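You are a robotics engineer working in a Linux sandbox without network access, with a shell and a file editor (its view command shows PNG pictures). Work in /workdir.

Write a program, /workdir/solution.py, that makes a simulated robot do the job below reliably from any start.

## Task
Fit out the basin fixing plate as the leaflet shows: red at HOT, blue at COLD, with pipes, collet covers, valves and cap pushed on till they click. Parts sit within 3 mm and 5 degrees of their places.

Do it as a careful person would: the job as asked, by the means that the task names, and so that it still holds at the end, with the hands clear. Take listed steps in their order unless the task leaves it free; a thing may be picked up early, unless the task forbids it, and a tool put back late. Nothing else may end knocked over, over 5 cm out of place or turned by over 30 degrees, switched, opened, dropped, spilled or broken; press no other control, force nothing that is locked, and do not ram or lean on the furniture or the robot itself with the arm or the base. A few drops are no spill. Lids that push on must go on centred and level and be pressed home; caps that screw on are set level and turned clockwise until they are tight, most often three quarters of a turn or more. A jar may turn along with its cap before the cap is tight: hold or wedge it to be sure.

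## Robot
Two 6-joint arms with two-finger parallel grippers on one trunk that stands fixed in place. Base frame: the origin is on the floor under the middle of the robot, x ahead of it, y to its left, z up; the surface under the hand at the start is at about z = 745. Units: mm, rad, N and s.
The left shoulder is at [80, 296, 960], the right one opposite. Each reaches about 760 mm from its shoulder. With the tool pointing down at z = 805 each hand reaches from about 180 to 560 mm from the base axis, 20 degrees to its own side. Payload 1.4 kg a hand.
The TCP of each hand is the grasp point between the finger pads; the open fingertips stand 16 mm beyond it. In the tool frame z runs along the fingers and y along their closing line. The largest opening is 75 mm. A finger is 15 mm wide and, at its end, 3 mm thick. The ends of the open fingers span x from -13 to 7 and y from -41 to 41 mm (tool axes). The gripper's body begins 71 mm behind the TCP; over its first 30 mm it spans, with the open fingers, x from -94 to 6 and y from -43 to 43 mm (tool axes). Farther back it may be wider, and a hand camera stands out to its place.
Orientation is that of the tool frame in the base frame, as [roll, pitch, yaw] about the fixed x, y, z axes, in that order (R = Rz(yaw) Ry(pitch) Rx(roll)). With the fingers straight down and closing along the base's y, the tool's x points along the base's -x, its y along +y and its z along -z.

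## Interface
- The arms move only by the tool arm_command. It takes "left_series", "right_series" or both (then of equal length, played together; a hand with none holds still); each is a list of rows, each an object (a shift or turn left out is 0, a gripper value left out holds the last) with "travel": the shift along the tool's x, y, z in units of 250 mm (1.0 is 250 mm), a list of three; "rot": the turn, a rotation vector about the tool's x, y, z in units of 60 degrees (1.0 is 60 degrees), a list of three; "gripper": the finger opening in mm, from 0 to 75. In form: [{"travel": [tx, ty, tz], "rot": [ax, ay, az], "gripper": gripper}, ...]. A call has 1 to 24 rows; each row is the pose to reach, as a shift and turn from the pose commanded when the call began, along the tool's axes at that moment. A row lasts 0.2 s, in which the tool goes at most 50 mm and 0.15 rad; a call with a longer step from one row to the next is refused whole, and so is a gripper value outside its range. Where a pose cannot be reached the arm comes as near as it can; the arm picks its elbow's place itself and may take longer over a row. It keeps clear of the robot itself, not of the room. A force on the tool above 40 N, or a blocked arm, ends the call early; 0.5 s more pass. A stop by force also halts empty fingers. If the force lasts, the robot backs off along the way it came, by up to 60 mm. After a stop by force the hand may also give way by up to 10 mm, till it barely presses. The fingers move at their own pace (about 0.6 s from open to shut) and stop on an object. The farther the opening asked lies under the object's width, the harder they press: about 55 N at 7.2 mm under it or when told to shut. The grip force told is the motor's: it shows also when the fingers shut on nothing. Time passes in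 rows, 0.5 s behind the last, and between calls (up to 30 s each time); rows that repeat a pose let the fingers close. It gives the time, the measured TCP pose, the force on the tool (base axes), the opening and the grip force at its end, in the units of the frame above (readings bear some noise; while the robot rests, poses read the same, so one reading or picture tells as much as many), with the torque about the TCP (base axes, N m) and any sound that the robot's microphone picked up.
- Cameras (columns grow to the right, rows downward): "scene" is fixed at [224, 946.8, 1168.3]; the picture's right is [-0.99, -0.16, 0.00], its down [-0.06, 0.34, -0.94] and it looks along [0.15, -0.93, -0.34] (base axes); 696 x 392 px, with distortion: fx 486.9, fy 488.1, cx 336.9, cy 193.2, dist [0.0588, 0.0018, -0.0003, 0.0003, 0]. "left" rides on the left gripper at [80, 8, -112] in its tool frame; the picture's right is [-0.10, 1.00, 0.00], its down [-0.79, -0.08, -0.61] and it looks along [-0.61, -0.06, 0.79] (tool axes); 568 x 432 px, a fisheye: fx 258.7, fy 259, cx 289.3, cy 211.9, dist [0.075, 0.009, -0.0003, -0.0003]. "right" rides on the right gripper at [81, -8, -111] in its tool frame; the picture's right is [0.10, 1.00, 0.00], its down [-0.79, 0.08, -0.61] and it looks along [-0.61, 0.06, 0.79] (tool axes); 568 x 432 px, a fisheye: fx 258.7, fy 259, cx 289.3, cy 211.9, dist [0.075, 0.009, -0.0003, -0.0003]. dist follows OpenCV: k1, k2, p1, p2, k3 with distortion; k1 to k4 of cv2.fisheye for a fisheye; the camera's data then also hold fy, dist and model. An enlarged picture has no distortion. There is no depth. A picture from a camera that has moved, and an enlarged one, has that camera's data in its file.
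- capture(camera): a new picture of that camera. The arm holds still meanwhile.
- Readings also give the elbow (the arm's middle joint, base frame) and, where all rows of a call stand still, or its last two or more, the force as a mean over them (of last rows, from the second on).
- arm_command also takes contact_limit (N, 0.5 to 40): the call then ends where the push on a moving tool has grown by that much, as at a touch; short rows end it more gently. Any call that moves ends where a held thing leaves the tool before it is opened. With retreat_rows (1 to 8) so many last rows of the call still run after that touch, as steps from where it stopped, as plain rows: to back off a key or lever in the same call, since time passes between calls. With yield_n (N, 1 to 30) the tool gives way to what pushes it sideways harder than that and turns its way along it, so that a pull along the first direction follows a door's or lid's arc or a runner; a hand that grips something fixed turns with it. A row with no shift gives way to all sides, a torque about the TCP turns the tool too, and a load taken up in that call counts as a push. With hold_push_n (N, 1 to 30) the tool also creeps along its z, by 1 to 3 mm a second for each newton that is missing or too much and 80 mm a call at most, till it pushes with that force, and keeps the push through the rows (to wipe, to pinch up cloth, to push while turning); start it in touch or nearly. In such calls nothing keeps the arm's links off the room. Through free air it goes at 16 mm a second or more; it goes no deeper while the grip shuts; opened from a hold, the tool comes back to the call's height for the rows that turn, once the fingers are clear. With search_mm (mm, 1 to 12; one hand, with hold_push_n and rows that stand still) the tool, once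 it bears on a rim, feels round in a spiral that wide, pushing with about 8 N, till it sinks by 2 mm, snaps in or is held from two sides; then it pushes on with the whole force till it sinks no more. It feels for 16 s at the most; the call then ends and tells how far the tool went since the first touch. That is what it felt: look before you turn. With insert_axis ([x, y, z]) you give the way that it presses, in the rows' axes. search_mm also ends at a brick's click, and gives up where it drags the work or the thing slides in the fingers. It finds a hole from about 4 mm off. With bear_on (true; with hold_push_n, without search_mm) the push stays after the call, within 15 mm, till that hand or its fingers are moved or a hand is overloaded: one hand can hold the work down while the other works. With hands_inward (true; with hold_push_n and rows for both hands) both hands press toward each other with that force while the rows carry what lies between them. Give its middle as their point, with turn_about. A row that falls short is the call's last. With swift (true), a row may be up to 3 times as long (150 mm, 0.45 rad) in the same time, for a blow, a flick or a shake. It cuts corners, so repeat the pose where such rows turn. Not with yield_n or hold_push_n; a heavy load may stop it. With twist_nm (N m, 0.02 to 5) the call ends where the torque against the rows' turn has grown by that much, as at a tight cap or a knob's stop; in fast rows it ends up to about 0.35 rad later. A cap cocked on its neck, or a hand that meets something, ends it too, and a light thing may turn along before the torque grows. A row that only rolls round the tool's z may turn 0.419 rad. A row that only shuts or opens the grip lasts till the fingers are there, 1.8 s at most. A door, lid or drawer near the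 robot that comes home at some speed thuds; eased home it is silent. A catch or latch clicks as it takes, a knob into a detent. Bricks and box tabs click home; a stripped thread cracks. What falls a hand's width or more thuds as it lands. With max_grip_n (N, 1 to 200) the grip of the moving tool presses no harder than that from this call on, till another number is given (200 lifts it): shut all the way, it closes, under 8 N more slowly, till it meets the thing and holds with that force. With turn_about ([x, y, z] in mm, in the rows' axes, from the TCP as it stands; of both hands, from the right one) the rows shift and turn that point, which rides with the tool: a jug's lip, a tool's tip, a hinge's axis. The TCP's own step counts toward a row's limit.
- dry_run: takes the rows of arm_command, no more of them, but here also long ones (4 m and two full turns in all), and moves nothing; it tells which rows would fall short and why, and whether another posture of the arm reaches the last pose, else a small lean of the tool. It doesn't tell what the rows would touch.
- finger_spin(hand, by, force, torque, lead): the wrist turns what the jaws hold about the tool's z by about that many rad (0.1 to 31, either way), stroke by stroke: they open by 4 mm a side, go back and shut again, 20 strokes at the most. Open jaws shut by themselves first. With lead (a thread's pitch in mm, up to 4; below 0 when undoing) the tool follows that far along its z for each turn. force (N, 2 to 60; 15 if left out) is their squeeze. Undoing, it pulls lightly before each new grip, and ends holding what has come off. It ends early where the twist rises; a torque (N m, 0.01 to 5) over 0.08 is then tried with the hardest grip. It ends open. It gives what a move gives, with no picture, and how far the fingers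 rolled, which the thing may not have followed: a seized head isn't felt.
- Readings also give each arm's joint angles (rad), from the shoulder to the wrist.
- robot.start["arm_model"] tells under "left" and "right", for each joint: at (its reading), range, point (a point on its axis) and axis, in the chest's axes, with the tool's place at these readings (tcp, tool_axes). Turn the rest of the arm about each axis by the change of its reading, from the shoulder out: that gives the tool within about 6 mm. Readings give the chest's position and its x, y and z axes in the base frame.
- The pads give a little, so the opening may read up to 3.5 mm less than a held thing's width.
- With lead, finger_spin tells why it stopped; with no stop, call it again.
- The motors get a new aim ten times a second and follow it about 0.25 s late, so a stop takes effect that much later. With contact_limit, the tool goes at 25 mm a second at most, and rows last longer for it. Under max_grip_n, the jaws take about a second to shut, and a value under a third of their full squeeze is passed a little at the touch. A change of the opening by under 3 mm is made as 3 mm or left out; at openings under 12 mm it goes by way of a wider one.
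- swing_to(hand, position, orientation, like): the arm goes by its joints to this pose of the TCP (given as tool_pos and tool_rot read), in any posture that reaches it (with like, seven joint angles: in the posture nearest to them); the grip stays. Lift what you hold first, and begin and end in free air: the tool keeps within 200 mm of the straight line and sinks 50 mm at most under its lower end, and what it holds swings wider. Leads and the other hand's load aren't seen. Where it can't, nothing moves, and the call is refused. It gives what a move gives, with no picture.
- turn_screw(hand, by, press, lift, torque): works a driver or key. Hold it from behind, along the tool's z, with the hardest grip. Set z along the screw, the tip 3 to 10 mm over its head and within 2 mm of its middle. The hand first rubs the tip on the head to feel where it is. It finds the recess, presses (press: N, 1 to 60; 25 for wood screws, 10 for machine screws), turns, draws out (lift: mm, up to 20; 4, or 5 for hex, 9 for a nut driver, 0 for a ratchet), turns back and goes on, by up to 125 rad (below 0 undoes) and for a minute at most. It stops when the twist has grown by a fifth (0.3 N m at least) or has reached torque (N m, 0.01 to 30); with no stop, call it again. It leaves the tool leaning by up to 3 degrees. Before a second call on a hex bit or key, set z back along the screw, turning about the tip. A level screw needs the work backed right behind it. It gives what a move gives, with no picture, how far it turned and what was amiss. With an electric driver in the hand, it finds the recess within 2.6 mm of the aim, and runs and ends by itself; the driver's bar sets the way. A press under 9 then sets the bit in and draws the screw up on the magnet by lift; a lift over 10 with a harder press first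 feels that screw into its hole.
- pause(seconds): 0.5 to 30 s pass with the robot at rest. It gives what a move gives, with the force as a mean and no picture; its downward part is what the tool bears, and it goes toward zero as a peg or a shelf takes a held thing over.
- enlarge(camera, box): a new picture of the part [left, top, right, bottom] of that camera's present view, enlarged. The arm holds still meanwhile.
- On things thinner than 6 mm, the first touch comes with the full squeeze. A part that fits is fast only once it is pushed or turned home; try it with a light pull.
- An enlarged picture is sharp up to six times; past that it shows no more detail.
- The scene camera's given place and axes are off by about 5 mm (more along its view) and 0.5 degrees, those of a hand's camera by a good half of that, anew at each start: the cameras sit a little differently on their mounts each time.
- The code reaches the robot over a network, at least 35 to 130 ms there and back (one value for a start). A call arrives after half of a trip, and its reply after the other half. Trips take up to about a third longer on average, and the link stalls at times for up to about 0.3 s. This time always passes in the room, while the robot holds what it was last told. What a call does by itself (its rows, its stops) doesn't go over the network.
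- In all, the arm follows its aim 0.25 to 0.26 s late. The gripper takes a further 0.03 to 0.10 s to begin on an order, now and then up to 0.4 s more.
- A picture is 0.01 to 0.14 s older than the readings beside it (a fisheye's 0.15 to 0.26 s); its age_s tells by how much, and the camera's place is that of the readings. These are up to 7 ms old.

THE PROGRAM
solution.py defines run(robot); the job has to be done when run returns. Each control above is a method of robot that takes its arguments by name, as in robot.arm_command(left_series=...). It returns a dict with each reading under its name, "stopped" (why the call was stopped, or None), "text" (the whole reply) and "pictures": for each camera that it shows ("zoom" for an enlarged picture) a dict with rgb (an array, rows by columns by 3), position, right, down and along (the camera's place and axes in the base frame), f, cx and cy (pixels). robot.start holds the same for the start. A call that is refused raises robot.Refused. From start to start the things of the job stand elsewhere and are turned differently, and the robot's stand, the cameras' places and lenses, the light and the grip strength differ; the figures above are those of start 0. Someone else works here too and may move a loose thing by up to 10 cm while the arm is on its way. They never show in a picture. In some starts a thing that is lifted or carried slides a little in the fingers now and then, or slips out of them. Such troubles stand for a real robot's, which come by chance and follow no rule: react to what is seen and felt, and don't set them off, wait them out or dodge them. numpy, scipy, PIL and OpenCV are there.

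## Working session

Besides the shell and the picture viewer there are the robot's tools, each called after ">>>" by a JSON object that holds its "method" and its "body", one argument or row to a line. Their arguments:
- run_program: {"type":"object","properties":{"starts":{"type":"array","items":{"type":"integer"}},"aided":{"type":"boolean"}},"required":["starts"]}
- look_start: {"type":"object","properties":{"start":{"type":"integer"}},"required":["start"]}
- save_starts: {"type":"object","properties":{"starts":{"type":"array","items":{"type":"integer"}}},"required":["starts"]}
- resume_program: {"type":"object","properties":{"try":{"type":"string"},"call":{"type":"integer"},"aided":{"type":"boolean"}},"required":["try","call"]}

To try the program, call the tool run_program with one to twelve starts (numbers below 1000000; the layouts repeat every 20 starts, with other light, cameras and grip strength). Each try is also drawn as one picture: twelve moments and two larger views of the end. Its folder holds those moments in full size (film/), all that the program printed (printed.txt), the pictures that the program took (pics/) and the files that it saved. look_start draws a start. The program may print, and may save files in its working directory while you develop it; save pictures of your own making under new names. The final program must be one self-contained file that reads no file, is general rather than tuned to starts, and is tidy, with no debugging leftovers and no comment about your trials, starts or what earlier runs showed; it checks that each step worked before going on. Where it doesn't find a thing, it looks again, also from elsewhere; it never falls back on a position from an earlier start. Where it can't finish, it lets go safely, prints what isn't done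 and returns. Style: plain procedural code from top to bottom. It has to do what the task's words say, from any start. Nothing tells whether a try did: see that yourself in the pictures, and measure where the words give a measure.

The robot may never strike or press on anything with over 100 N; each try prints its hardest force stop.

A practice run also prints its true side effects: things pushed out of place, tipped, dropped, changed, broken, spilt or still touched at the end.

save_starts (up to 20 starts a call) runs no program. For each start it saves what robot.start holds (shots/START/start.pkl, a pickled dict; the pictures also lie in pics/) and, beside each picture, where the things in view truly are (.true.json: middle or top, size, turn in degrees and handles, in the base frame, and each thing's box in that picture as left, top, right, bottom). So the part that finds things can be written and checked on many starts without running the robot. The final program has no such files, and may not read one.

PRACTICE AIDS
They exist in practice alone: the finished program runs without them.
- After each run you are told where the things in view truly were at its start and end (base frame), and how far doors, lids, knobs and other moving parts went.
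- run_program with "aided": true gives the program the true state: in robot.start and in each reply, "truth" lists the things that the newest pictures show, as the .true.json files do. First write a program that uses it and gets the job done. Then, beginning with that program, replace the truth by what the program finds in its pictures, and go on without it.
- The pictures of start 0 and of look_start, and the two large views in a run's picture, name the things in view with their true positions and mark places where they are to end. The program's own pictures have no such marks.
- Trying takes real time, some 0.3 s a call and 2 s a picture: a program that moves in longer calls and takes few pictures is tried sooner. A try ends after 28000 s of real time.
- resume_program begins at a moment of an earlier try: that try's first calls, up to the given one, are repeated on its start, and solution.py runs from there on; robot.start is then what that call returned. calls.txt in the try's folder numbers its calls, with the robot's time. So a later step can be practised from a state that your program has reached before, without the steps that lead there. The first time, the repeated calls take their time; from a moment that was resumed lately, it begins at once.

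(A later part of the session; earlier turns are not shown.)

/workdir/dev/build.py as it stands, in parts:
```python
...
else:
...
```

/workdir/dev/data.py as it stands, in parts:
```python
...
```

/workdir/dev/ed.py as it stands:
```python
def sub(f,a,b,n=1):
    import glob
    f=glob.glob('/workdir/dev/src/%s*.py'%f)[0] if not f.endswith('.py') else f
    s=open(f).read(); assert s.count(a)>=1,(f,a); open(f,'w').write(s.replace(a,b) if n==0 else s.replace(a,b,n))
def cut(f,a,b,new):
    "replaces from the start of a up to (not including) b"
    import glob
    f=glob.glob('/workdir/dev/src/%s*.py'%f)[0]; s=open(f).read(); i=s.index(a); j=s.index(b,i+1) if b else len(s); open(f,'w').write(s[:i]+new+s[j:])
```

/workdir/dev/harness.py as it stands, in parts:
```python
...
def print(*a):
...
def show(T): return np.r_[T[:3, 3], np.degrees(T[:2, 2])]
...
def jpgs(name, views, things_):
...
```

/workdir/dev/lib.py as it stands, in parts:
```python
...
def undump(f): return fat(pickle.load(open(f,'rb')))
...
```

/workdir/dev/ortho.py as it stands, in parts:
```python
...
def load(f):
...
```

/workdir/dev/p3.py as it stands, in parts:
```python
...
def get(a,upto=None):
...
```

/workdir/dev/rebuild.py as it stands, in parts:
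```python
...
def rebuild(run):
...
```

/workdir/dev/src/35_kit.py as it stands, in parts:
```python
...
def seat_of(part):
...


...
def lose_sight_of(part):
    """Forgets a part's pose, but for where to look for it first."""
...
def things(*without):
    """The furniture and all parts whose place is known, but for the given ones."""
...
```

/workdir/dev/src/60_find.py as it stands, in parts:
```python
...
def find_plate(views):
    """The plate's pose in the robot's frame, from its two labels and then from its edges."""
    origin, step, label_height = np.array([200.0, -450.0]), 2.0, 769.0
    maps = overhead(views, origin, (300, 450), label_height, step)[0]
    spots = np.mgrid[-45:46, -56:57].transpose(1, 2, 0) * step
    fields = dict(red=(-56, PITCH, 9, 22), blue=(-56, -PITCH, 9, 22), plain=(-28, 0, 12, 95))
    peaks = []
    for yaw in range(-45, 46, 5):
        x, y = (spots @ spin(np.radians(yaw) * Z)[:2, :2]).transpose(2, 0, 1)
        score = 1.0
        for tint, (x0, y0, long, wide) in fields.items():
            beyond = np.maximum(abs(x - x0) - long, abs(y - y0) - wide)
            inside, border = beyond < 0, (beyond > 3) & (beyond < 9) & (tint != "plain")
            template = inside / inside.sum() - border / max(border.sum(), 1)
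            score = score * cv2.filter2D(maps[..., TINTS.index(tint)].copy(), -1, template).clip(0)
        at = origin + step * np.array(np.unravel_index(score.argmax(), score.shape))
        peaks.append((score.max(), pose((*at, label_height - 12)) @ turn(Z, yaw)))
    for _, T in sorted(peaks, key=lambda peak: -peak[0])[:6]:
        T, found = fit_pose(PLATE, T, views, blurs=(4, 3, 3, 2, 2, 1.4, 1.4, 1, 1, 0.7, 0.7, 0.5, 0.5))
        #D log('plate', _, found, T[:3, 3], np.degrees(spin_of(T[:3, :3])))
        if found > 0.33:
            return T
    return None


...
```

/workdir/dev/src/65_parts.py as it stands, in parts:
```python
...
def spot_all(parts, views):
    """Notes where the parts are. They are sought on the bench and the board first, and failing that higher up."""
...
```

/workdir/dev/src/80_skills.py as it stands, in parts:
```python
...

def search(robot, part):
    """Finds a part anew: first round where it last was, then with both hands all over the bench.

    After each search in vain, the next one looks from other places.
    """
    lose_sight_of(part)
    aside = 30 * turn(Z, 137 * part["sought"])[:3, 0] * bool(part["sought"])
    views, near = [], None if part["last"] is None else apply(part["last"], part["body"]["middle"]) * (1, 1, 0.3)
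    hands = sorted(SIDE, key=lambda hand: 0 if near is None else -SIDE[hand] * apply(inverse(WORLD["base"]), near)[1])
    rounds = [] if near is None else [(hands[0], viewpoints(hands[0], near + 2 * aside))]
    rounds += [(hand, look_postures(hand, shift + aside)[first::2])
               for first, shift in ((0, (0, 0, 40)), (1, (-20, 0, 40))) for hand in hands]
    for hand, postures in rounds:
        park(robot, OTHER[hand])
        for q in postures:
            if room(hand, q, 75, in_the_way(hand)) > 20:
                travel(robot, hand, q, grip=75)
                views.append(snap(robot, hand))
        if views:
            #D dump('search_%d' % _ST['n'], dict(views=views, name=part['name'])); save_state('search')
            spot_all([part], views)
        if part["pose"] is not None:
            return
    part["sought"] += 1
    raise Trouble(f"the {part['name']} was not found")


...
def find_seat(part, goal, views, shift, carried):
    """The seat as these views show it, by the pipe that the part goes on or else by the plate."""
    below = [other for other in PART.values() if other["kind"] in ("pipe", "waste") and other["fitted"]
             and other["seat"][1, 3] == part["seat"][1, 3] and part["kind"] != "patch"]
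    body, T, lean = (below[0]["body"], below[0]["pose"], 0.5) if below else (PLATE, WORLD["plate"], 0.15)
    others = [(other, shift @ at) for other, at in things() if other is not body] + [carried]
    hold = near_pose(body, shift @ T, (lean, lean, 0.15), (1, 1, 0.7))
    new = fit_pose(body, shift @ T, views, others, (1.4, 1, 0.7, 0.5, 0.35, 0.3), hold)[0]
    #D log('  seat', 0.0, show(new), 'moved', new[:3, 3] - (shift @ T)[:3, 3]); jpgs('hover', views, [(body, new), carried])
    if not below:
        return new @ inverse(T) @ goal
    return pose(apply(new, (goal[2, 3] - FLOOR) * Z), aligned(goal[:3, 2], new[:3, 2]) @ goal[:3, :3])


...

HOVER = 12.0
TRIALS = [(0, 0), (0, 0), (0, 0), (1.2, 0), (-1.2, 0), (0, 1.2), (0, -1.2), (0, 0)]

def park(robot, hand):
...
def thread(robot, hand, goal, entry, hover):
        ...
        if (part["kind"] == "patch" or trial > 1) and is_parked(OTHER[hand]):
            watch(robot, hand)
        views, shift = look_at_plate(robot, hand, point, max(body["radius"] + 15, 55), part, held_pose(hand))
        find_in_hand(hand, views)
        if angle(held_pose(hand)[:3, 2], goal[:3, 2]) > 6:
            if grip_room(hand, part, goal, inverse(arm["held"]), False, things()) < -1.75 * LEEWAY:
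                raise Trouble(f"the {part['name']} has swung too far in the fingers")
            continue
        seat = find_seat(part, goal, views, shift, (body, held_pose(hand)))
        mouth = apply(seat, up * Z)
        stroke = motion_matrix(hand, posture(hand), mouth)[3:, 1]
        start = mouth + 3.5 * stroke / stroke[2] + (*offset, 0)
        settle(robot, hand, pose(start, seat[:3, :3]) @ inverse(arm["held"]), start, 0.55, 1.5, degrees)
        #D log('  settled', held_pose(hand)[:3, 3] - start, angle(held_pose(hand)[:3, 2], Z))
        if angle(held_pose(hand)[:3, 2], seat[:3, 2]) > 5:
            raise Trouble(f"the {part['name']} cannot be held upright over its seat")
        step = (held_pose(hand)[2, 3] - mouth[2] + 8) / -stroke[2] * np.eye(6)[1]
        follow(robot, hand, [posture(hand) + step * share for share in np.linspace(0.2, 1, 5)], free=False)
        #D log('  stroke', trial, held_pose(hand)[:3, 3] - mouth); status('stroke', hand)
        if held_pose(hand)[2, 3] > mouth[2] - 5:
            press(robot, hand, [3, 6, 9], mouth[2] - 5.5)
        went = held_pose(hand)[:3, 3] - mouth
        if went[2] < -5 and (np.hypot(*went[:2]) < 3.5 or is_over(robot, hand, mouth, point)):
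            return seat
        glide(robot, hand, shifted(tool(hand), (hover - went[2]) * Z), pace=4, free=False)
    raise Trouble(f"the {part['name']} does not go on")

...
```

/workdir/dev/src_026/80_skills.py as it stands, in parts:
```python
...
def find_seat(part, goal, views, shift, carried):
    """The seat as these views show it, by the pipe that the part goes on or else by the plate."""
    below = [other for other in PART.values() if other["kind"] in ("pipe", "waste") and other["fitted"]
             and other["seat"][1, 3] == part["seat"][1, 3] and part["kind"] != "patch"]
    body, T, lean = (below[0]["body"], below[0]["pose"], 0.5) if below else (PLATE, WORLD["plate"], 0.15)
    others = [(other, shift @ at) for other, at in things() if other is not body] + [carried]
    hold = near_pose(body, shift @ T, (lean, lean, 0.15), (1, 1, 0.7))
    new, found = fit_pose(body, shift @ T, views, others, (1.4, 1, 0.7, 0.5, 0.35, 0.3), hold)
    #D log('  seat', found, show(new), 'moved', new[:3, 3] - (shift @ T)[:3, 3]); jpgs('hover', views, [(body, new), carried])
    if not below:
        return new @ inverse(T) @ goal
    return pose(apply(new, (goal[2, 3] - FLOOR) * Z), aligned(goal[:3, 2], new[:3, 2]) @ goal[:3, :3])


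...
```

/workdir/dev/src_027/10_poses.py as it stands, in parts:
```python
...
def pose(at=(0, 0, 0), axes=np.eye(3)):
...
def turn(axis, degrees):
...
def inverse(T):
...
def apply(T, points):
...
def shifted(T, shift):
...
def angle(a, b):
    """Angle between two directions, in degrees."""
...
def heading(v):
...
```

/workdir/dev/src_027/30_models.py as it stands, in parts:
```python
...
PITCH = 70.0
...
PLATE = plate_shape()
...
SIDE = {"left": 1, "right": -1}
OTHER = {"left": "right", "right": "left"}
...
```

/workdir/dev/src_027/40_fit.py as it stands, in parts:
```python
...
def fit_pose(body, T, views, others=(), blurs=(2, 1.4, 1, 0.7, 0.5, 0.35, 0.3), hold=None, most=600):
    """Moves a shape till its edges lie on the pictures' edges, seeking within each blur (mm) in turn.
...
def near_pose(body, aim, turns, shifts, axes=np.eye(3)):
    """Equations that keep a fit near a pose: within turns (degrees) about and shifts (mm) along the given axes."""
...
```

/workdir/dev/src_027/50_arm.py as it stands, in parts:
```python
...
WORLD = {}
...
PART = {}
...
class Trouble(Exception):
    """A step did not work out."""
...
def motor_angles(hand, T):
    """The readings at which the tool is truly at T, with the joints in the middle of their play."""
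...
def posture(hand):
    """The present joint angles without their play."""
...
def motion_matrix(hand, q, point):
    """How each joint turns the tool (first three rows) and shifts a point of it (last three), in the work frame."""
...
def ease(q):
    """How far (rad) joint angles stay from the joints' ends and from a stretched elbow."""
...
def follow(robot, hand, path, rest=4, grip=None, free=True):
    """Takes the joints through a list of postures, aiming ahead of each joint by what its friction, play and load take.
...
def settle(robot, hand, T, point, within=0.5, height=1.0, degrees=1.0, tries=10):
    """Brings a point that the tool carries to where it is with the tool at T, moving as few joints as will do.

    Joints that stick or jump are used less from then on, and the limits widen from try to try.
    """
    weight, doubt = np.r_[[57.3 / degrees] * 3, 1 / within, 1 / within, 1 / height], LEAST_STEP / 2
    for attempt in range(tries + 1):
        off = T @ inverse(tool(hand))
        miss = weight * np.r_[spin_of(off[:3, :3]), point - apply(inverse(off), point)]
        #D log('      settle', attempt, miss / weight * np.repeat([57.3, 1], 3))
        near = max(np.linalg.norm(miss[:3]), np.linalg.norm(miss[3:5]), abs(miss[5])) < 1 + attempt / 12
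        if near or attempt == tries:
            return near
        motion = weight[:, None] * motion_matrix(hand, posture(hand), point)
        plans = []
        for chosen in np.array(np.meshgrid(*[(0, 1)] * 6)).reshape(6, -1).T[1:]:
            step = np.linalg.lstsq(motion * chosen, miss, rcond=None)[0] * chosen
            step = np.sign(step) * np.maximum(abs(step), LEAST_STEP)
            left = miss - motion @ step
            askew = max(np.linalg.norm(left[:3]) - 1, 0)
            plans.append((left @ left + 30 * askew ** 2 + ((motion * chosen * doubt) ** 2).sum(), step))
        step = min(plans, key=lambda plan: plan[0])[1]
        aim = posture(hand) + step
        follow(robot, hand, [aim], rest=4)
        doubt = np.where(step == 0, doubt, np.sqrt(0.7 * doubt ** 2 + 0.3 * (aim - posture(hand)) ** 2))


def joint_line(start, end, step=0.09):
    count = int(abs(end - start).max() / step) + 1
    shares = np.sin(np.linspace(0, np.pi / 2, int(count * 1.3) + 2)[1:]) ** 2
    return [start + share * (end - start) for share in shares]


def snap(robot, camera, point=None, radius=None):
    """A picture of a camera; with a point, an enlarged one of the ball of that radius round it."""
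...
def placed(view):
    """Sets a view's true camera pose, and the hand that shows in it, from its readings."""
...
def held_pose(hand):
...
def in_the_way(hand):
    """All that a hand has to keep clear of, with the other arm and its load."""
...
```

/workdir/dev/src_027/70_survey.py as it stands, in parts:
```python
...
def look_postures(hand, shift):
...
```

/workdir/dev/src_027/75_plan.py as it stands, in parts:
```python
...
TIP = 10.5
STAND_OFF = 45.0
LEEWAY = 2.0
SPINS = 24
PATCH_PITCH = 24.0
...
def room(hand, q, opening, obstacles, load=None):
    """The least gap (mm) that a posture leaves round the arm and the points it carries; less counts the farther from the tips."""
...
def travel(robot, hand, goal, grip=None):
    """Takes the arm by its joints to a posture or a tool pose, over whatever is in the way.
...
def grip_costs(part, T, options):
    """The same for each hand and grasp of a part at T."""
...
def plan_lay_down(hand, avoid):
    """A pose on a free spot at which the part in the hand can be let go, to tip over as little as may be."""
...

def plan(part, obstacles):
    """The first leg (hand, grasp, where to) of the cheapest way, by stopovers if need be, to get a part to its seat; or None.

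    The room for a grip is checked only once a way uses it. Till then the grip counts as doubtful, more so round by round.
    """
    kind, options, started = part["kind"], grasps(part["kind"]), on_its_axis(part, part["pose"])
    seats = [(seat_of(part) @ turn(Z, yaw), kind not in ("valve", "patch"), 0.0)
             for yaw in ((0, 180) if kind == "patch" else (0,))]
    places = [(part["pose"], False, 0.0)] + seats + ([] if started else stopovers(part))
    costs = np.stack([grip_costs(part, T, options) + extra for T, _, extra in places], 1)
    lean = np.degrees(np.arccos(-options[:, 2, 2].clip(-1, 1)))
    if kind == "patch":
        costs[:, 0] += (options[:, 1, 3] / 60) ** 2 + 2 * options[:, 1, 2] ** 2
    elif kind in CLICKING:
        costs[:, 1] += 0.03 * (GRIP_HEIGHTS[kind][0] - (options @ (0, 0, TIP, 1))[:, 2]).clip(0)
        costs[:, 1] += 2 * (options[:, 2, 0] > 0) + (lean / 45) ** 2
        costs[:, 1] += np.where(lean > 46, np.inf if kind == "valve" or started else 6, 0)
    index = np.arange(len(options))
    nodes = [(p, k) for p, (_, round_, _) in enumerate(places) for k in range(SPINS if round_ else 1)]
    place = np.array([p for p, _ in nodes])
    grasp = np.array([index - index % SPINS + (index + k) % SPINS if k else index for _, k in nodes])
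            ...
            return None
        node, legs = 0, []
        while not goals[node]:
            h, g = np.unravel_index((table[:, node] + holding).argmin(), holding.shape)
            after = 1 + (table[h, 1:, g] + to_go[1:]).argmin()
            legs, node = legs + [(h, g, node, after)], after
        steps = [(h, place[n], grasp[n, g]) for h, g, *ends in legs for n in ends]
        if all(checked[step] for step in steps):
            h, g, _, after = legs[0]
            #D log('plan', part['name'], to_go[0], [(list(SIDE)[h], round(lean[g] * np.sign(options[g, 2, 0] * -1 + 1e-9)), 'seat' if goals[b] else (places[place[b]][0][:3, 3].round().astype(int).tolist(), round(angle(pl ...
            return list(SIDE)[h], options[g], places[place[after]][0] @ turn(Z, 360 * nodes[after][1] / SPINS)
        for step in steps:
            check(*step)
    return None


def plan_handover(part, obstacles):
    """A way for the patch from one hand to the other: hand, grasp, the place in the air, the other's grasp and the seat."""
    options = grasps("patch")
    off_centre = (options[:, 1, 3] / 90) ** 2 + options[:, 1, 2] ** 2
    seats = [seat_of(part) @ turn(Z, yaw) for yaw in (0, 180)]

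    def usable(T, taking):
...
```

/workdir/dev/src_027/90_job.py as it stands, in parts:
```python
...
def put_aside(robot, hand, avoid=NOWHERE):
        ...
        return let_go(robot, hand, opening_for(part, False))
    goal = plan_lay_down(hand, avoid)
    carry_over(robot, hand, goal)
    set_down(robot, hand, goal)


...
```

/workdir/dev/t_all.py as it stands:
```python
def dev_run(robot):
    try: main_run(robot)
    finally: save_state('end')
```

```bash
cd /workdir && cat dev/p3.py | head -40; ls runs/029_start104/pics | tr '\n' ' ' | cut -c1-1500
```

```text
# planner diagnostics: python3 dev/p3.py state.pkl|N "part name"
import sys,pickle,os
exec(open('/workdir/dev/data.py').read()); os.chdir('/tmp'); exec(open('/workdir/dev/harness.py').read())
def get(a,upto=None):
    if a.endswith('.pkl'): load_state(pickle.load(open('/workdir/'+a,'rb')))
    else:
        D=pickle.load(open('/tmp/parts_%s.pkl'%a,'rb')); S=pickle.load(open('/workdir/runs/014_start0/state_red_pipe_49.pkl','rb'))
        WORLD.update(S['WORLD']); WORLD.update(D['WORLD']); list_parts()
        for h in SIDE: ARM[h]={**S['ARM'][h],**D['ARM'][h],'trail':TRAIL.copy(),'held':None}
        for k,p in D['PART'].items(): PART[k]['pose']=p['pose']
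        for k,p in PART.items():
            if k==upto: break
            p.update(pose=seat_of(p),fitted=True)
def why(hand,part,T,grasp,taking,obstacles):
    at,opening=reach_pose(part,T,grasp),opening_for(part,taking); rise,sideways=rise_for(part,T),part['kind']=='patch'
    checks = [('at',at, opening, 0.7), ('at+3',shifted(at, 3 * Z), opening, 3.5 - 2 * sideways)]+[('back%d'%b,at @ pose(-b * Z), opening, 3.5 - 2 * sideways) for b in (15, 30, STAND_OFF)]+[('up%d'%u,shifted(tipped(T,grasp,1)@grasp if is_low_patch(part,T) else at, u * Z), WIDTH[part["kind"]], 3.5) for u in np.linspace(rise / 3, rise, 3)]
    names=['plate','board','bench','plinth']+['leaflet']*len(WORLD['leaflet'])+[k for k,p in PART.items() if p is not part and p['pose'] is not None]+['itself']
    for tag,place,width,wanted in checks:
        q=motor_angles(hand,place)
        if not ease(q)>.04: return tag,'ease',q.round(2)
        for nm,o in zip(names,obstacles+([(part['body'],T)] if width==opening and not sideways else [])):
            g=room(hand,q,width,[o])-wanted
            if g<0: return tag,nm,round(float(g),1)
    return 'ok',
if __name__=='__main__' and len(sys.argv)>2:
    import collections
    get(sys.argv[1],sys.argv[2]); part=PART[sys.argv[2]]; opts=grasps(part['kind']); print(part['pose'].round(2)[:3], 'robot frame',apply(inverse(WORLD['base']),apply(part['pose'],part['body']['middle'])))
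    lean=np.degrees(np.arccos(-opts[:,2,2].clip(-1,1)))
    for tag,T,taking in [('start',part['pose'],True),('seat',seat_of(part),False)]+[('seat180',seat_of(part)@turn(Z,180),False)]*(part['kind']=='patch'):
        c=grip_costs(part,T,opts); print(tag,np.isfinite(c).sum(1))
        for h,hand in enumerate(SIDE):
            C=collections.defaultdict(list)
            for g in np.flatnonzero(np.isfinite(c[h])):
                w=why(hand,part,T,opts[g],taking,things(part)); C[w[:2]].append((int(round(lean[g])) if part['kind']!='patch' else int(g),*([w[2]] if len(w)>2 and w[1]!='ease' else [])))
            for k,v in C.items(): print('  ',hand,k,len(v),sorted(set(v),key=lambda x:-x[-1])[:10])
000_left.json 000_left.png 000_right.json 000_right.png 000_scene.json 000_scene.png 005_left.json 005_left.png 008_left.json 008_left.png 012_left.json 012_left.png 015_left.json 015_left.png 017_left.json 017_left.png 020_left.json 020_left.png 022_left.json 022_left.png 026_left.json 026_left.png 029_left.json 029_left.png 031_left.json 031_left.png 035_right.json 035_right.png 038_right.json 038_right.png 042_right.json 042_right.png 045_right.json 045_right.png 047_right.json 047_right.png 050_right.json 050_right.png 052_right.json 052_right.png 056_right.json 056_right.png 059_right.json 059_right.png 061_right.json 061_right.png 064_zoom.json 064_zoom.png 067_zoom.json 067_zoom.png 083_zoom.json 083_zoom.png 084_zoom.json 084_zoom.png 102_zoom.json 102_zoom.png 103_zoom.json 103_zoom.png 109_zoom.json 109_zoom.png 121_zoom.json 121_zoom.png 122_zoom.json 122_zoom.png 137_zoom.json 137_zoom.png 138_zoom.json 138_zoom.png 141_zoom.json 141_zoom.png 153_zoom.json 153_zoom.png 154_zoom.json 154_zoom.png 167_zoom.json 167_zoom.png 181_zoom.json 181_zoom.png 182_zoom.json 182_zoom.png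 212_right.json 212_right.png 214_right.json 214_right.png 216_right.json 216_right.png 221_zoom.json 221_zoom.png 239_zoom.json 239_zoom.png 240_zoom.json 240_zoom.png 251_zoom.json 251_zoom.png 252_zoom.json 252_zoom.png 264_zoom.json 264_zoom.png 265_zoom.json 265_zoom.png 266_zoom.json 266_zoom.png 290_zoom.json 290_zoom.png 291_zoom.json 291_zoom.png 292_zoom.json 292_zoom.png 321_right.js
```

```bash
cd /workdir && cp -r dev/src dev/src_029 && cat > /tmp/t1.py <<'E'
exec(open('/workdir/dev/rebuild.py').read())
get('runs/029_start104/state_red_collet_cover_275.pkl')
for n in (181,282,352,369):
    D=pickle.load(open('/workdir/runs/029_start104/search_%d.pkl'%n,'rb')); V=D['views']
    print(n,len(V),[v['camera'] for v in V],list(V[0].keys()))
    for v in V:
        if 'lab' not in v: v['lab']=cv2.GaussianBlur(cv2.cvtColor(v['rgb'],cv2.COLOR_RGB2LAB).astype(np.float32),(0,0),0.7)
    T,f=fit_pose(PLATE,WORLD['plate'],V,things()[1:],hold=near_pose(PLATE,WORLD['plate'],(.3,.3,.5),(2,2,1)))
    print('  in place',f,T[:3,3])
    back=inverse(WORLD['base'])
    W=[dict(v,T=back@v['T'],hand=[(b,back@t) for b,t in v['hand']]) for v in V]
    P=find_plate(W); print('  found',None if P is None else P[:3,3],'was',(back@WORLD['plate'])[:3,3])
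E
python3 /tmp/t1.py; sed -n 1,22p dev/src/40_fit.py
```

```text
PRINT 181 3 ['right', 'right', 'right'] ['focal', 'centre', 'size', 'fisheye', 'T', 'rgb', 'camera', 'q', 'lean', 'opening', 'tool']
181 3 ['right', 'right', 'right'] ['focal', 'centre', 'size', 'fisheye', 'T', 'rgb', 'camera', 'q', 'lean', 'opening', 'tool']


# ---------------------------------------------------------------- fitting shapes to pictures

def lens_of(picture):
    return dict(focal=np.array([picture["f"], picture.get("fy", picture["f"])]),
                centre=np.array([picture["cx"], picture["cy"]]), size=np.array(picture["rgb"].shape[1::-1]),
                fisheye=np.array(picture["dist"][:4]) if picture.get("model") == "fisheye" else None)


def make_view(picture, T):
    """A picture with its lens and the camera's pose (columns: right, down, along)."""
    lab = cv2.cvtColor(picture["rgb"].astype(np.float32) / 255, cv2.COLOR_RGB2Lab)
    gain = 50 / max(np.median(lab[..., 0]), 20) * np.float32([1, 1.5, 1.5])
    return dict(lens_of(picture), T=T, rgb=picture["rgb"], lab=cv2.GaussianBlur(lab * gain, (0, 0), 0.8))


def camera_pose(picture):
    axes = np.stack([picture["right"], picture["down"], picture["along"]], 1)
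    return pose(picture["position"], Rotation.from_matrix(axes).as_matrix())

Traceback (most recent call last):
  File "/tmp/t1.py", line 7, in <module>
    if 'lab' not in v: v['lab']=cv2.GaussianBlur(cv2.cvtColor(v['rgb'],cv2.COLOR_RGB2LAB).astype(np.float32),(0,0),0.7)
                                                 ~~~~~~~~~~~~^^^^^^^^^^^^^^^^^^^^^^^^^^^^
cv2.error: OpenCV(4.12.0) /io/opencv/modules/imgproc/src/color.simd_helpers.hpp:92: error: (-15:Bad number of channels) in function 'cv::impl::{anonymous}::CvtHelper<VScn, VDcn, VDepth, sizePolicy>::CvtHelper(cv::InputArray, cv::OutputArray, int) [with VScn = cv::impl::{anonymous}::Set<3, 4>; VDcn = cv::impl::{anonymous}::Set<3>; VDepth = cv::impl::{anonymous}::Set<0, 5>; cv::impl::{anonymous}::SizePolicy sizePolicy = cv::impl::<unnamed>::NONE; cv::InputArray = const cv::_InputArray&; cv::OutputArray = const cv::_OutputArray&]'
> Invalid number of channels in input image:
>     'VScn::contains(scn)'
> where
>     'scn' is 1
```

```bash
cd /workdir && cat dev/s5.py | head -30; grep -n "def dump" -A8 dev/harness.py
```

```text
# regression of saved searches: python3 dev/s5.py k n
exec(open('/workdir/dev/rebuild.py').read())
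import time
P=_bi.print; LL=[]
log=lambda *a:LL.append(a)
for f in sorted(glob.glob('/workdir/runs/02[56]*/search_*.pkl'))[int(A[0])::int(A[1])]:
    n=f.split('_')[-1][:-4]; get(f[9:].replace('search_','state_search_')); D=undump(f); views=[placed(v) for v in D['views']]; part=PART[D['name']]
    t=time.time(); spot_all([part],views); t=time.time()-t
    L=open(os.path.dirname(f)+'/log.txt').read().split('\n'); i=next(k for k,l in enumerate(L) if l.startswith('[%s '%n) and ' found ' in l)
    c=next((l for l in L[i:] if 'confirm' in l or 'PRINT' in l),'')
    P(f[18:-4],D['name'],len(views),'old',L[i].split()[-1],'new %.2f'%LL[-1][-1],part['pose'] is not None and show(part['pose']),'%.0fs'%t,'| then',c[:6],c.split(D['name'])[-1][:52],flush=True)
19:def dump(name, o):
20-    _pk.dump(_slim(o), open(name + '.pkl', 'wb'))
21-class _Robot:
22-    def __init__(s, r): s._r = r; s.start = r.start; s.Refused = r.Refused
23-    def __getattr__(s, n):
24-        f = getattr(s._r, n)
25-        def g(**kw):
26-            t = _tm.time(); r = f(**kw); _ST['wait'] += _tm.time() - t; _ST['n'] += 1; _ST['t'] = r.get('time_s', _ST['t'])
27-            if 'truth' in r: _ST['truth'] = r['truth']
```

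```bash
cd /workdir && cat > /tmp/t1.py <<'E'
exec(open('/workdir/dev/rebuild.py').read()); print=_bi.print; log=lambda *a:0
get('runs/029_start104/state_red_collet_cover_275.pkl')
for n in (181,282,352,369,432):
    V=[placed(v) for v in undump('/workdir/runs/029_start104/search_%d.pkl'%n)['views']]
    T,f=fit_pose(PLATE,WORLD['plate'],V,things()[1:],hold=near_pose(PLATE,WORLD['plate'],(.3,.3,.5),(2,2,1)))
    back=inverse(WORLD['base'])
    W=[dict(v,T=back@v['T'],hand=[(b,back@t) for b,t in v['hand']]) for v in V]
    P=find_plate(W); print(n,len(V),'in place %.2f'%f,T[:3,3].round(1),'found',None if P is None else P[:3,3].round(),'was',(back@WORLD['plate'])[:3,3].round())
E
python3 /tmp/t1.py
```

```text
181 3 in place 0.52 [-1.9 -1.4  0.7] found None was [586.   9. 754.]
282 3 in place 0.18 [1.3 1.4 0.7] found [561. -64. 755.] was [586.   9. 754.]
352 3 in place 0.11 [ 0.6 -0.2  0.6] found [563. -62. 755.] was [586.   9. 754.]
369 3 in place 0.13 [1.4 0.4 0.3] found [562. -63. 755.] was [586.   9. 754.]
432 22 in place 0.15 [1.3 0.1 0.1] found [563. -63. 755.] was [586.   9. 754.]
```

```bash
cd /workdir && grep -h " settled " runs/02[4569]_*/log.txt | python3 -c "
import sys,re,numpy as np
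v=[np.array(re.search(r'settled \[([^\]]*)\]',l).group(1).split(),float) for l in sys.stdin]
n=sorted(v,key=lambda x:-np.linalg.norm(x));print(len(v),n[:8])"
python3 - <<'E'
exec(open('/workdir/dev/ed.py').read())
sub('50','''    Joints that stick or jump are used less from then on, and the limits widen from try to try.
''','''    Joints that stick or jump are used less from then on, and the limits widen from try to try. It ends where the hand is held up.
''')
sub('50','''        near = max(np.linalg.norm(miss[:3]), np.linalg.norm(miss[3:5]), abs(miss[5])) < 1 + attempt / 12
        if near or attempt == tries:
            return near
''','''        if max(np.linalg.norm(miss[:3]), np.linalg.norm(miss[3:5]), abs(miss[5])) < 1 + attempt / 12:
            return
''')
sub('50','    for attempt in range(tries + 1):\n','    for attempt in range(tries):\n')
sub('50','''        aim = posture(hand) + step
        follow(robot, hand, [aim], rest=4)
''','''        aim = posture(hand) + step if abs(step).max() < 0.06 else motor_angles(hand, T)
        if ease(aim) < -0.05 or not follow(robot, hand, [aim]) or abs(aim - posture(hand)).max() > 0.055:
            #D log('      held up', aim - posture(hand))
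            return
''')
sub('50','''def joint_line(''','''def stroke(robot, hand, rise):
    """Raises or lowers the part in the hand by the shoulder alone, which moves it most evenly."""
    step = rise / motion_matrix(hand, posture(hand), held_pose(hand)[:3, 3])[5, 1] * np.eye(6)[1]
    follow(robot, hand, [posture(hand) + step * share for share in np.linspace(0.2, 1, 5)], free=False)


def joint_line(''')
sub('80','''        seat = find_seat(part, goal, views, shift, (body, held_pose(hand)))
        mouth = apply(seat, up * Z)
        stroke = motion_matrix(hand, posture(hand), mouth)[3:, 1]
        start = mouth + 3.5 * stroke / stroke[2] + (*offset, 0)
''','''        seat = find_seat(part, goal, views, shift, (body, held_pose(hand)))
        if seat is None:
            continue
        mouth = apply(seat, up * Z)
        slope = motion_matrix(hand, posture(hand), mouth)[3:, 1]
        start = mouth + 3.5 * slope / slope[2] + (*offset, 0)
''')
sub('80','''        if angle(held_pose(hand)[:3, 2], seat[:3, 2]) > 5:
''','''        if angle(held_pose(hand)[:3, 2], seat[:3, 2]) > 5 or np.linalg.norm(held_pose(hand)[:3, 3] - start) > 8:
''')
sub('80','''        step = (held_pose(hand)[2, 3] - mouth[2] + 8) / -stroke[2] * np.eye(6)[1]
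        follow(robot, hand, [posture(hand) + step * share for share in np.linspace(0.2, 1, 5)], free=False)
''','''        stroke(robot, hand, mouth[2] - 8 - held_pose(hand)[2, 3])
''')
sub('80','''    """The seat as these views show it, by the pipe that the part goes on or else by the plate."""''','''    """The seat as these views show it, by the pipe that the part goes on or else by the plate; None if they do not show it."""''')
sub('80','''    new = fit_pose(body, shift @ T, views, others, (1.4, 1, 0.7, 0.5, 0.35, 0.3), hold)[0]
    #D log('  seat', 0.0, show(new), 'moved', new[:3, 3] - (shift @ T)[:3, 3]); jpgs('hover', views, [(body, new), carried])
''','''    new, found = fit_pose(body, shift @ T, views, others, (1.4, 1, 0.7, 0.5, 0.35, 0.3), hold)
    #D log('  seat', found, show(new), 'moved', new[:3, 3] - (shift @ T)[:3, 3]); jpgs('hover', views, [(body, new), carried])
    if found < 0.17:
        return None
''')
sub('90','''    goal = plan_lay_down(hand, avoid)
''','''    stroke(robot, hand, 25)
    goal = plan_lay_down(hand, avoid)
''')
sub('75','''    lean = np.degrees(np.arccos(-options[:, 2, 2].clip(-1, 1)))
    if kind == "patch":
''','''    for p, (T, _, _) in enumerate([] if started else seats, 1):
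        costs[:, p] = np.maximum(costs[:, p], grip_costs(part, shifted(T, (part["entry"] + HOVER - T[2, 3]) * Z), options))
    lean = np.degrees(np.arccos(-options[:, 2, 2].clip(-1, 1)))
    if kind == "patch":
''')
sub('80','HOVER = 12.0\n','')
sub('75','STAND_OFF = 45.0\n','STAND_OFF = 45.0\nHOVER = 12.0\n')
sub('60','''    """The plate's pose in the robot's frame, from its two labels and then from its edges."""
    origin, step, label_height = np.array([200.0, -450.0]), 2.0, 769.0
''','''    """The plate's pose, from its two labels and then from its edges; None if it is not found."""
    ahead = apply(WORLD["base"], (500, 0, 769))
    origin, step, label_height = ahead[:2] - (300, 450), 2.0, ahead[2]
''')
sub('60','''        T, found = fit_pose(PLATE, T, views, blurs=(4, 3, 3, 2, 2, 1.4, 1.4, 1, 1, 0.7, 0.7, 0.5, 0.5))
''','''        fitted = [(part["body"], T @ part["seat"]) for part in PART.values() if part["fitted"]]
        T, found = fit_pose(PLATE, T, views, fitted, (4, 3, 3, 2, 2, 1.4, 1.4, 1, 1, 0.7, 0.7, 0.5, 0.5))
''')
sub('80','''def search(robot, part):''','''def look_from(robot, hand, postures):
    """Pictures from those of the postures that are free."""
    views = []
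    park(robot, OTHER[hand])
    for q in postures:
        if room(hand, q, 75, in_the_way(hand)) > 20:
            travel(robot, hand, q, grip=75)
            views.append(snap(robot, hand))
    return views


def board_move(views, least):
    """How the board has slid on the bench, if the views show the plate's ends more than least (mm) out of place; else None."""
    plate, found = fit_pose(PLATE, WORLD["plate"], views, things()[1:])
    plate = plate if found > 0.33 else find_plate(views)
    if plate is None:
        return None
    move = plate @ inverse(WORLD["plate"])
    move, ends = pose(move[:3, 3] * (1, 1, 0)) @ turn(Z, heading(move[:3, 0])), np.array([PITCH * Y, -PITCH * Y])
    #D log('  board move', found, apply(move, ends)[0] - ends[0], apply(move, ends)[1] - ends[1])
    return move if np.linalg.norm(apply(move, ends) - ends, axis=1).max() > least else None


def follow_board(robot):
    """Looks round with both hands. If the board has been moved, lays the work frame on it again and finds the loose parts anew."""
    views = [view for hand in SIDE for view in look_from(robot, hand, look_postures(hand, (0, 0, 60)))]
    move = board_move(views, 3.5)
    if move is None:
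        return
    back, loose = inverse(move), [part for part in PART.values() if not part["fitted"]]
    WORLD.update(base=back @ WORLD["base"], leaflet=[(body, back @ T) for body, T in WORLD["leaflet"]])
    WORLD["scene"]["T"] = back @ WORLD["scene"]["T"]
    for part in loose:
        lose_sight_of(part)
    spot_all(loose, [placed(view) for view in views])
    raise Trouble("the board has been moved")


def search(robot, part):''')
sub('80','''        park(robot, OTHER[hand])
        for q in postures:
            if room(hand, q, 75, in_the_way(hand)) > 20:
                travel(robot, hand, q, grip=75)
                views.append(snap(robot, hand))
        if views:
''','''        views += look_from(robot, hand, postures)
        if views:
            if board_move(views, 5) is not None:
                follow_board(robot)
''')
E
python3 dev/build.py dev/t_all.py
cat > dev/s6.py <<'E'
# board_move on saved searches: python3 dev/s6.py k n
exec(open('/workdir/dev/rebuild.py').read())
import time
P=_bi.print; LL=[]
log=lambda *a:LL.append(a)
for f in sorted(glob.glob('/workdir/runs/02[569]*/search_*.pkl'))[int(A[0])::int(A[1])]:
    get(f[9:].replace('search_','state_search_')); D=undump(f); views=[placed(v) for v in D['views']]; LL.clear()
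    t=time.time(); m=board_move(views,5); t=time.time()-t; L=list(LL); LL.clear()
    p=find_plate(views)
    P(f[14:-4],len(views),'fitted',sum(p['fitted'] for p in PART.values()),'MOVED' if m is not None else '-',[('%.2f'%a[1],a[2][:2].round(1).tolist(),a[3][:2].round(1).tolist()) for a in L if 'board' in a[0]],'%.0fs'%t,'| find_plate',None if p is None else ('%.2f'%LL[-1][2],p[:3,3].round().tolist()),flush=True)
E
nproc; for k in 0 1 2 3; do python3 dev/s6.py $k 4 > /tmp/s6_$k.txt 2>&1 & done; wait; cat /tmp/s6_?.txt | sort | cut -c1-170
```

```text
584 [array([-28.8,   1.8,  -6.9]), array([ 1.2, -0.4,  6. ]), array([-0.2,  0. , -5.3]), array([-0.6,  0.1,  4.9]), array([-1.5, -0.6,  4.1]), array([-1. , -0.5, -4.1]), array([ 0.3,  0.2, -4.2]), array([-1.5,  0.7,  3.7])]
2376 lines
2
025_start62/search_157 5 fitted 3 - [('0.58', [-0.3, -0.3], [-0.6, -0.3])] 1s | find_plate ('0.58', [-0.0, -0.0, 0.0])
025_start69/search_159 5 fitted 3 - [('0.61', [0.0, -0.2], [-0.2, -0.2])] 1s | find_plate ('0.61', [-0.0, -0.0, -0.0])
025_start70/search_400 3 fitted 9 - [('0.53', [-2.1, 1.8], [-2.0, 1.8])] 1s | find_plate ('0.51', [-2.0, 2.0, 3.0])
025_start73/search_179 3 fitted 3 - [('0.55', [-2.2, 0.7], [-3.1, 0.7])] 1s | find_plate ('0.54', [-2.0, 1.0, 1.0])
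025_start86/search_208 5 fitted 4 - [('0.57', [-0.8, 0.1], [-0.8, 0.1])] 1s | find_plate ('0.57', [-1.0, 0.0, 1.0])
025_start86/search_320 3 fitted 6 - [('0.52', [-0.6, -1.1], [0.1, -1.1])] 0s | find_plate ('0.51', [-0.0, -1.0, -1.0])
025_start88/search_373 3 fitted 8 - [('0.49', [-0.2, 0.1], [-0.1, 0.1])] 1s | find_plate None
025_start88/search_394 3 fitted 8 - [('0.51', [0.9, 0.7], [-0.4, 0.7])] 1s | find_plate ('0.51', [1.0, 1.0, 1.0])
025_start88/search_418 3 fitted 8 - [('0.49', [0.4, 0.5], [-0.6, 0.5])] 0s | find_plate ('0.48', [1.0, -1.0, 1.0])
025_start88/search_450 3 fitted 8 - [('0.52', [-1.1, 1.0], [-1.9, 1.0])] 1s | find_plate ('0.51', [-1.0, 1.0, 2.0])
025_start88/search_462 5 fitted 8 - [('0.53', [-1.3, 0.9], [-0.7, 0.9])] 1s | find_plate ('0.53', [-1.0, 1.0, 2.0])
025_start88/search_639 3 fitted 11 - [('0.54', [-1.9, -0.3], [-2.3, -0.3])] 1s | find_plate ('0.54', [1.0, -2.0, -2.0])
026_start106/search_222 5 fitted 4 - [('0.60', [-0.1, -0.4], [-0.7, -0.4])] 1s | find_plate ('0.60', [-0.0, -0.0, -0.0])
026_start108/search_425 3 fitted 9 - [('0.51', [-1.0, 1.0], [0.1, 1.0])] 0s | find_plate ('0.52', [0.0, 0.0, 2.0])
026_start76/search_130 5 fitted 2 - [('0.54', [-0.5, 0.1], [-0.3, 0.1])] 1s | find_plate ('0.54', [-0.0, 0.0, 1.0])
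026_start76/search_428 3 fitted 9 - [('0.55', [-3.2, 1.1], [-2.5, 1.1])] 1s | find_plate ('0.53', [-3.0, 1.0, 2.0])
026_start76/search_449 3 fitted 9 - [('0.55', [-1.3, 0.9], [-1.5, 0.9])] 1s | find_plate ('0.55', [-2.0, 1.0, 1.0])
026_start78/search_191 3 fitted 4 - [('0.58', [-0.0, 0.0], [-0.1, 0.0])] 1s | find_plate None
026_start79/search_342 3 fitted 7 - [('0.48', [-1.2, 2.6], [-0.8, 2.6])] 0s | find_plate ('0.44', [-2.0, 8.0, 5.0])
026_start79/search_475 3 fitted 10 - [('0.46', [-2.6, -2.0], [-3.6, -2.0])] 1s | find_plate ('0.44', [-3.0, -3.0, 2.0])
026_start90/search_395 3 fitted 9 - [('0.51', [-1.7, 1.7], [-1.6, 1.7])] 0s | find_plate ('0.50', [-1.0, 1.0, 3.0])
026_start90/search_487 3 fitted 10 - [('0.51', [0.6, -0.2], [0.8, -0.2])] 0s | find_plate ('0.50', [1.0, -0.0, 2.0])
026_start94/search_169 5 fitted 3 - [('0.59', [-0.3, -0.4], [-0.6, -0.4])] 1s | find_plate ('0.58', [-0.0, -0.0, 0.0])
026_start94/search_185 2 fitted 3 - [('0.46', [1.0, -1.6], [-0.4, -1.6])] 0s | find_plate None
026_start94/search_422 1 fitted 8 - [('0.59', [-0.2, -1.2], [-0.2, -1.2])] 0s | find_plate None
029_start101/search_389 3 fitted 9 - [('0.50', [-0.9, 0.8], [-0.2, 0.8])] 0s | find_plate ('0.48', [-1.0, 1.0, 2.0])
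029_start104/search_181 3 fitted 2 - [('0.52', [-3.8, -2.1], [-3.7, -2.1])] 1s | find_plate None
029_start104/search_282 3 fitted 2 MOVED [('0.19', [-23.7, -73.0], [-23.1, -73.0])] 3s | find_plate ('0.51', [-23.0, -73.0, 1.0])
029_start104/search_352 3 fitted 2 MOVED [('0.11', [-22.0, -71.9], [-21.7, -71.9])] 4s | find_plate ('0.56', [-22.0, -72.0, 1.0])
029_start104/search_357 1 fitted 2 - [] 4s | find_plate None
029_start104/search_369 3 fitted 2 MOVED [('0.14', [-22.8, -72.1], [-22.4, -72.1])] 3s | find_plate ('0.53', [-23.0, -72.0, 1.0])
029_start104/search_377 3 fitted 2 - [] 7s | find_plate None
029_start104/search_382 1 fitted 2 - [] 4s | find_plate None
029_start104/search_389 2 fitted 2 MOVED [('0.13', [-22.3, -71.6], [-22.0, -71.6])] 3s | find_plate ('0.54', [-22.0, -71.0, 1.0])
029_start104/search_399 7 fitted 2 MOVED [('0.14', [-22.2, -71.5], [-21.8, -71.5])] 7s | find_plate ('0.57', [-22.0, -71.0, 1.0])
029_start104/search_410 12 fitted 2 MOVED [('0.14', [-22.0, -72.0], [-21.6, -72.0])] 10s | find_plate ('0.56', [-22.0, -72.0, 1.0])
029_start104/search_421 17 fitted 2 MOVED [('0.14', [-22.1, -72.1], [-21.7, -72.1])] 14s | find_plate ('0.56', [-22.0, -72.0, 1.0])
029_start104/search_432 22 fitted 2 MOVED [('0.15', [-22.2, -72.1], [-21.8, -72.1])] 18s | find_plate ('0.56', [-22.0, -72.0, 1.0])
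029_start104/search_440 3 fitted 2 MOVED [('0.12', [-21.8, -71.5], [-21.1, -71.5])] 4s | find_plate ('0.57', [-21.0, -71.0, 1.0])
029_start104/search_447 2 fitted 2 - [] 5s | find_plate None
029_start104/search_457 7 fitted 2 MOVED [('0.13', [-22.8, -72.4], [-22.1, -72.4])] 6s | find_plate ('0.54', [-22.0, -72.0, 1.0])
029_start104/search_465 3 fitted 2 MOVED [('0.12', [-21.7, -71.5], [-21.1, -71.5])] 4s | find_plate ('0.56', [-21.0, -71.0, 1.0])
029_start104/search_470 1 fitted 2 - [] 3s | find_plate None
029_start104/search_479 3 fitted 2 MOVED [('0.13', [-23.6, -69.1], [-21.4, -69.1])] 3s | find_plate ('0.45', [-22.0, -69.0, 3.0])
029_start104/search_489 8 fitted 2 MOVED [('0.14', [-23.1, -70.7], [-22.3, -70.7])] 5s | find_plate ('0.53', [-23.0, -70.0, 2.0])
029_start104/search_497 3 fitted 2 MOVED [('0.11', [-22.2, -72.1], [-21.7, -72.1])] 3s | find_plate ('0.52', [-22.0, -72.0, 1.0])
029_start110/search_360 3 fitted 8 - [('0.48', [-0.3, 0.4], [-0.6, 0.4])] 0s | find_plate ('0.47', [-0.0, 0.0, 1.0])
029_start110/search_391 3 fitted 9 - [('0.55', [-2.8, 1.5], [-3.0, 1.5])] 0s | find_plate ('0.55', [-3.0, 2.0, 3.0])
029_start114/search_370 1 fitted 8 - [('0.41', [-3.0, 1.6], [-2.4, 1.6])] 0s | find_plate ('0.40', [-3.0, 2.0, 0.0])
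029_start124/search_222 3 fitted 4 - [('0.49', [-2.9, -1.7], [-3.0, -1.7])] 0s | find_plate ('0.48', [-3.0, -1.0, 2.0])
029_start126/search_204 5 fitted 4 - [('0.53', [-0.4, -0.2], [-0.9, -0.2])] 1s | find_plate ('0.53', [-1.0, -0.0, 0.0])
```

```bash
cd /workdir && python3 - <<'E'
exec(open('/workdir/dev/ed.py').read())
sub('80','board_move(views, 5)','board_move(views, 6)')
sub('75','''        costs[:, p] = np.maximum(costs[:, p], grip_costs(part, shifted(T, (part["entry"] + HOVER - T[2, 3]) * Z), options))
''','''        entering = grip_costs(part, shifted(T, (part["entry"] + HOVER - T[2, 3]) * Z), options)
        costs[:, p] = entering.clip(costs[:, p], costs[:, p] + 2.5)
''')
E
python3 dev/build.py dev/t_all.py
cat > /tmp/t2.py <<'E'
exec(open('/workdir/dev/rebuild.py').read()); P=_bi.print; LL=[]; log=lambda *a:LL.append(a)
import inspect,re
src=open('/workdir/dev/src/75_plan.py').read(); src=src[src.index('def plan(part'):src.index('def plan_handover')].replace('#D ','')
src=src.replace("            h, g, _, after = legs[0]\n","            h,g,_,b=legs[-1]; S=places[place[b]][0]; LL.append(('q',motor_angles(list(SIDE)[h],shifted(S,(part['entry']+HOVER-S[2,3])*Z)@options[grasp[b,g]])))\n            h, g, _, after = legs[0]\n")
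exec(src); exec(src.replace('def plan(','def plan0(').replace('[] if started else seats','[]'))
runs=sorted(glob.glob('/workdir/runs/029_*/state_red_pipe_*.pkl'))+[glob.glob('/workdir/runs/%s/state_red_pipe_*.pkl'%r)[0] for r in ('025_start70','025_start71','025_start72','025_start88','026_start81')]
seen=set()
runs=[r for r in runs if not (os.path.dirname(r) in seen or seen.add(os.path.dirname(r)))]
for f in runs[int(A[0])::2]:
    get(f[9:]); out=[]
    for k,p in PART.items():
        if p['pose'] is not None:
            r=[]
            for fn in (plan0,plan):
                LL.clear(); fn(p,things(p)); r.append(LL and (' '.join(l[0][0]+str(l[1]) for l in LL[1][3]),round(float(LL[0][1][2]),2)))
            if r[0]!=r[1] or r[0] and r[1][1]<0.85: out.append('%s %s->%s'%(k[:9],r[0],'same' if r[0]==r[1] else r[1]))
        p.update(pose=seat_of(p),fitted=True)
    P(f[14:27],' | '.join(out).replace("'",''),flush=True)
E
for k in 0 1; do timeout 560 python3 /tmp/t2.py $k > /tmp/t2_$k.txt 2>&1 & done; wait; cat /tmp/t2_?.txt | cut -c1-420
```

```text
2377 lines
029_start100/ blue pipe (r30, 0.94)->(r38, 1.25) | blue coll (r30, 0.87)->(r38, 1.15) | hot rose (l23, 1.07)->(l30, 1.35) | red valve (l-90 l-38 l23, 0.73)->(l-90 l-38 l30, 1.1)
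029_start102/ red pipe (l30, 0.9)->(l38, 1.22) | blue coll (r30, 0.75)->(r38, 1.11) | waste pip (r38, 0.8)->(r45, 1.15)
029_start101/ cold rose (r30, 0.95)->(l38, 1.16) | red valve (l68 l23, 0.88)->(l68 l30, 1.19) | blue valv (r-30, 0.73)->same
029_start104/ red pipe (l30, 0.81)->(l38, 1.16) | red colle (r8 l30, 0.72)->(r8 l38, 1.11) | cold rose (r38, 1.06)->(r45, 1.33) | blue valv (r38, 0.87)->(r45, 1.18)
```

```bash
cd /workdir && python3 - <<'E'
import glob,re,collections,pickle,numpy as np,os
C=collections.defaultdict(lambda:[0,0,0]);E=collections.defaultdict(lambda:[0,0,0])
for f in sorted(glob.glob('runs/02[3-9]_*/log.txt')):
    if '029_start104' in f: continue
    L=open(f).read().split('\n'); cur=None
    try: tr={r['n']:r for r in pickle.load(open(os.path.dirname(f)+'/trace.pkl','rb'))}
    except Exception: tr={}
    def close(ok):
        global cur
        if cur and cur[2]:
            for D,k in ((C,(cur[0],cur[1])),(E,cur[3])):
                c=D[k]; c[0]+=1; c[1]+=cur[2]>1+(cur[0]=='patch'); c[2]+=not ok
        cur=None
    for l in L:
        m=re.search(r"\] plan (.*?) [\d.]+ \[\('\w+', (-?\d+), 'seat'\)\]",l)
        if m: close(False); cur=[m.group(1).split()[-1] if 'waste' not in m.group(1) else 'waste',int(m.group(2)),0,None]
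        elif cur and re.search(r'\]   stroke \d',l):
            cur[2]+=1; n=int(l[1:].split()[0])
            if n in tr and cur[3] is None: cur[3]=min(round(tr[n]['q'][2]/.2)*.2,1.6).__round__(1)
        elif '====' in l: close(True)
for k in sorted(C): 
    if k[0]!='patch': print(k,C[k],end='; ')
print()
for k in sorted(E,key=str): print(k,E[k])
E
```

```text
('cap', 23) [1, 0, 1]; ('cap', 30) [13, 0, 0]; ('cap', 38) [8, 0, 0]; ('cap', 45) [26, 1, 0]; ('collar', 23) [2, 0, 0]; ('collar', 30) [14, 0, 0]; ('collar', 38) [10, 0, 0]; ('collar', 45) [23, 0, 0]; ('cover', -22) [1, 0, 0]; ('cover', 15) [5, 0, 0]; ('cover', 23) [34, 1, 0]; ('cover', 30) [32, 2, 0]; ('cover', 38) [25, 0, 1]; ('cover', 45) [16, 1, 0]; ('pipe', 15) [8, 1, 0]; ('pipe', 23) [35, 1, 0]; ('pipe', 30) [37, 4, 0]; ('pipe', 38) [32, 0, 0]; ('pipe', 45) [4, 1, 0]; ('rose', -22) [1, 0, 0]; ('rose', -15) [1, 0, 0]; ('rose', 15) [5, 0, 0]; ('rose', 23) [18, 0, 0]; ('rose', 30) [33, 0, 0]; ('rose', 38) [38, 0, 0]; ('rose', 45) [5, 1, 0]; ('valve', -45) [1, 0, 0]; ('valve', -38) [7, 1, 0]; ('valve', -30) [2, 0, 0]; ('valve', 23) [17, 1, 0]; ('valve', 30) [26, 0, 0]; ('valve', 38) [37, 1, 0]; ('valve', 45) [7, 0, 0]; ('waste', -45) [2, 0, 0]; ('waste', -38) [2, 0, 0]; ('waste', 23) [8, 0, 1]; ('waste', 30) [9, 1, 0]; ('waste', 38) [18, 1, 0]; ('waste', 45) [13, 1, 0]; 
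0.6 [6, 1, 0]
0.8 [135, 8, 1]
1.0 [257, 8, 1]
1.2 [154, 1, 1]
1.4 [17, 0, 0]
1.6 [30, 2, 0]
```

```bash
cd /workdir && ls dev/t_*.py; cat dev/t_all.py; grep -l load_state dev/t_*.py | tail -1 | xargs cat; grep -n "def save_state" -A12 dev/harness.py
```

```text
dev/t_all.py
dev/t_cal.py
dev/t_settle.py
dev/t_survey.py
def dev_run(robot):
    try: main_run(robot)
    finally: save_state('end')
32:def save_state(name):
33-    dump('state_%s_%d' % (name.replace(' ', '_'), _ST['n']), dict(ARM={h: dict(a, part=a['part'] and a['part']['name']) for h, a in ARM.items()}, WORLD=WORLD, PART={k: {x: y for x, y in p.items() if x not in ('body', 'seat', 'entry', 'skin')} for k, p in PART.items()}, n=_ST['n'])); dump('trace', TRACE)
34-def load_state(S=None):
35-    import base64, zlib
36-    S = S or _pk.loads(zlib.decompress(base64.b64decode(STATE)))
37-    ARM.update(S['ARM']); WORLD.update(S['WORLD']); list_parts(); _ST['n'] = S['n']
38-    for k, p in S['PART'].items(): PART[k].update(p)
39-    for p in PART.values():
40-        if p['pose'] is not None and not p['fitted']: p['pose'] = laid_flat(p, p['pose'])
41-    for a in ARM.values(): a['part'] = a['part'] and PART[a['part']]; a.setdefault('parked', PARKINGS[0]); WORLD.setdefault('heard', [])
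42-def true_place(name):
43-    return [t for t in _ST.get('truth', []) if name in t['name']]
44-def run(robot):
```

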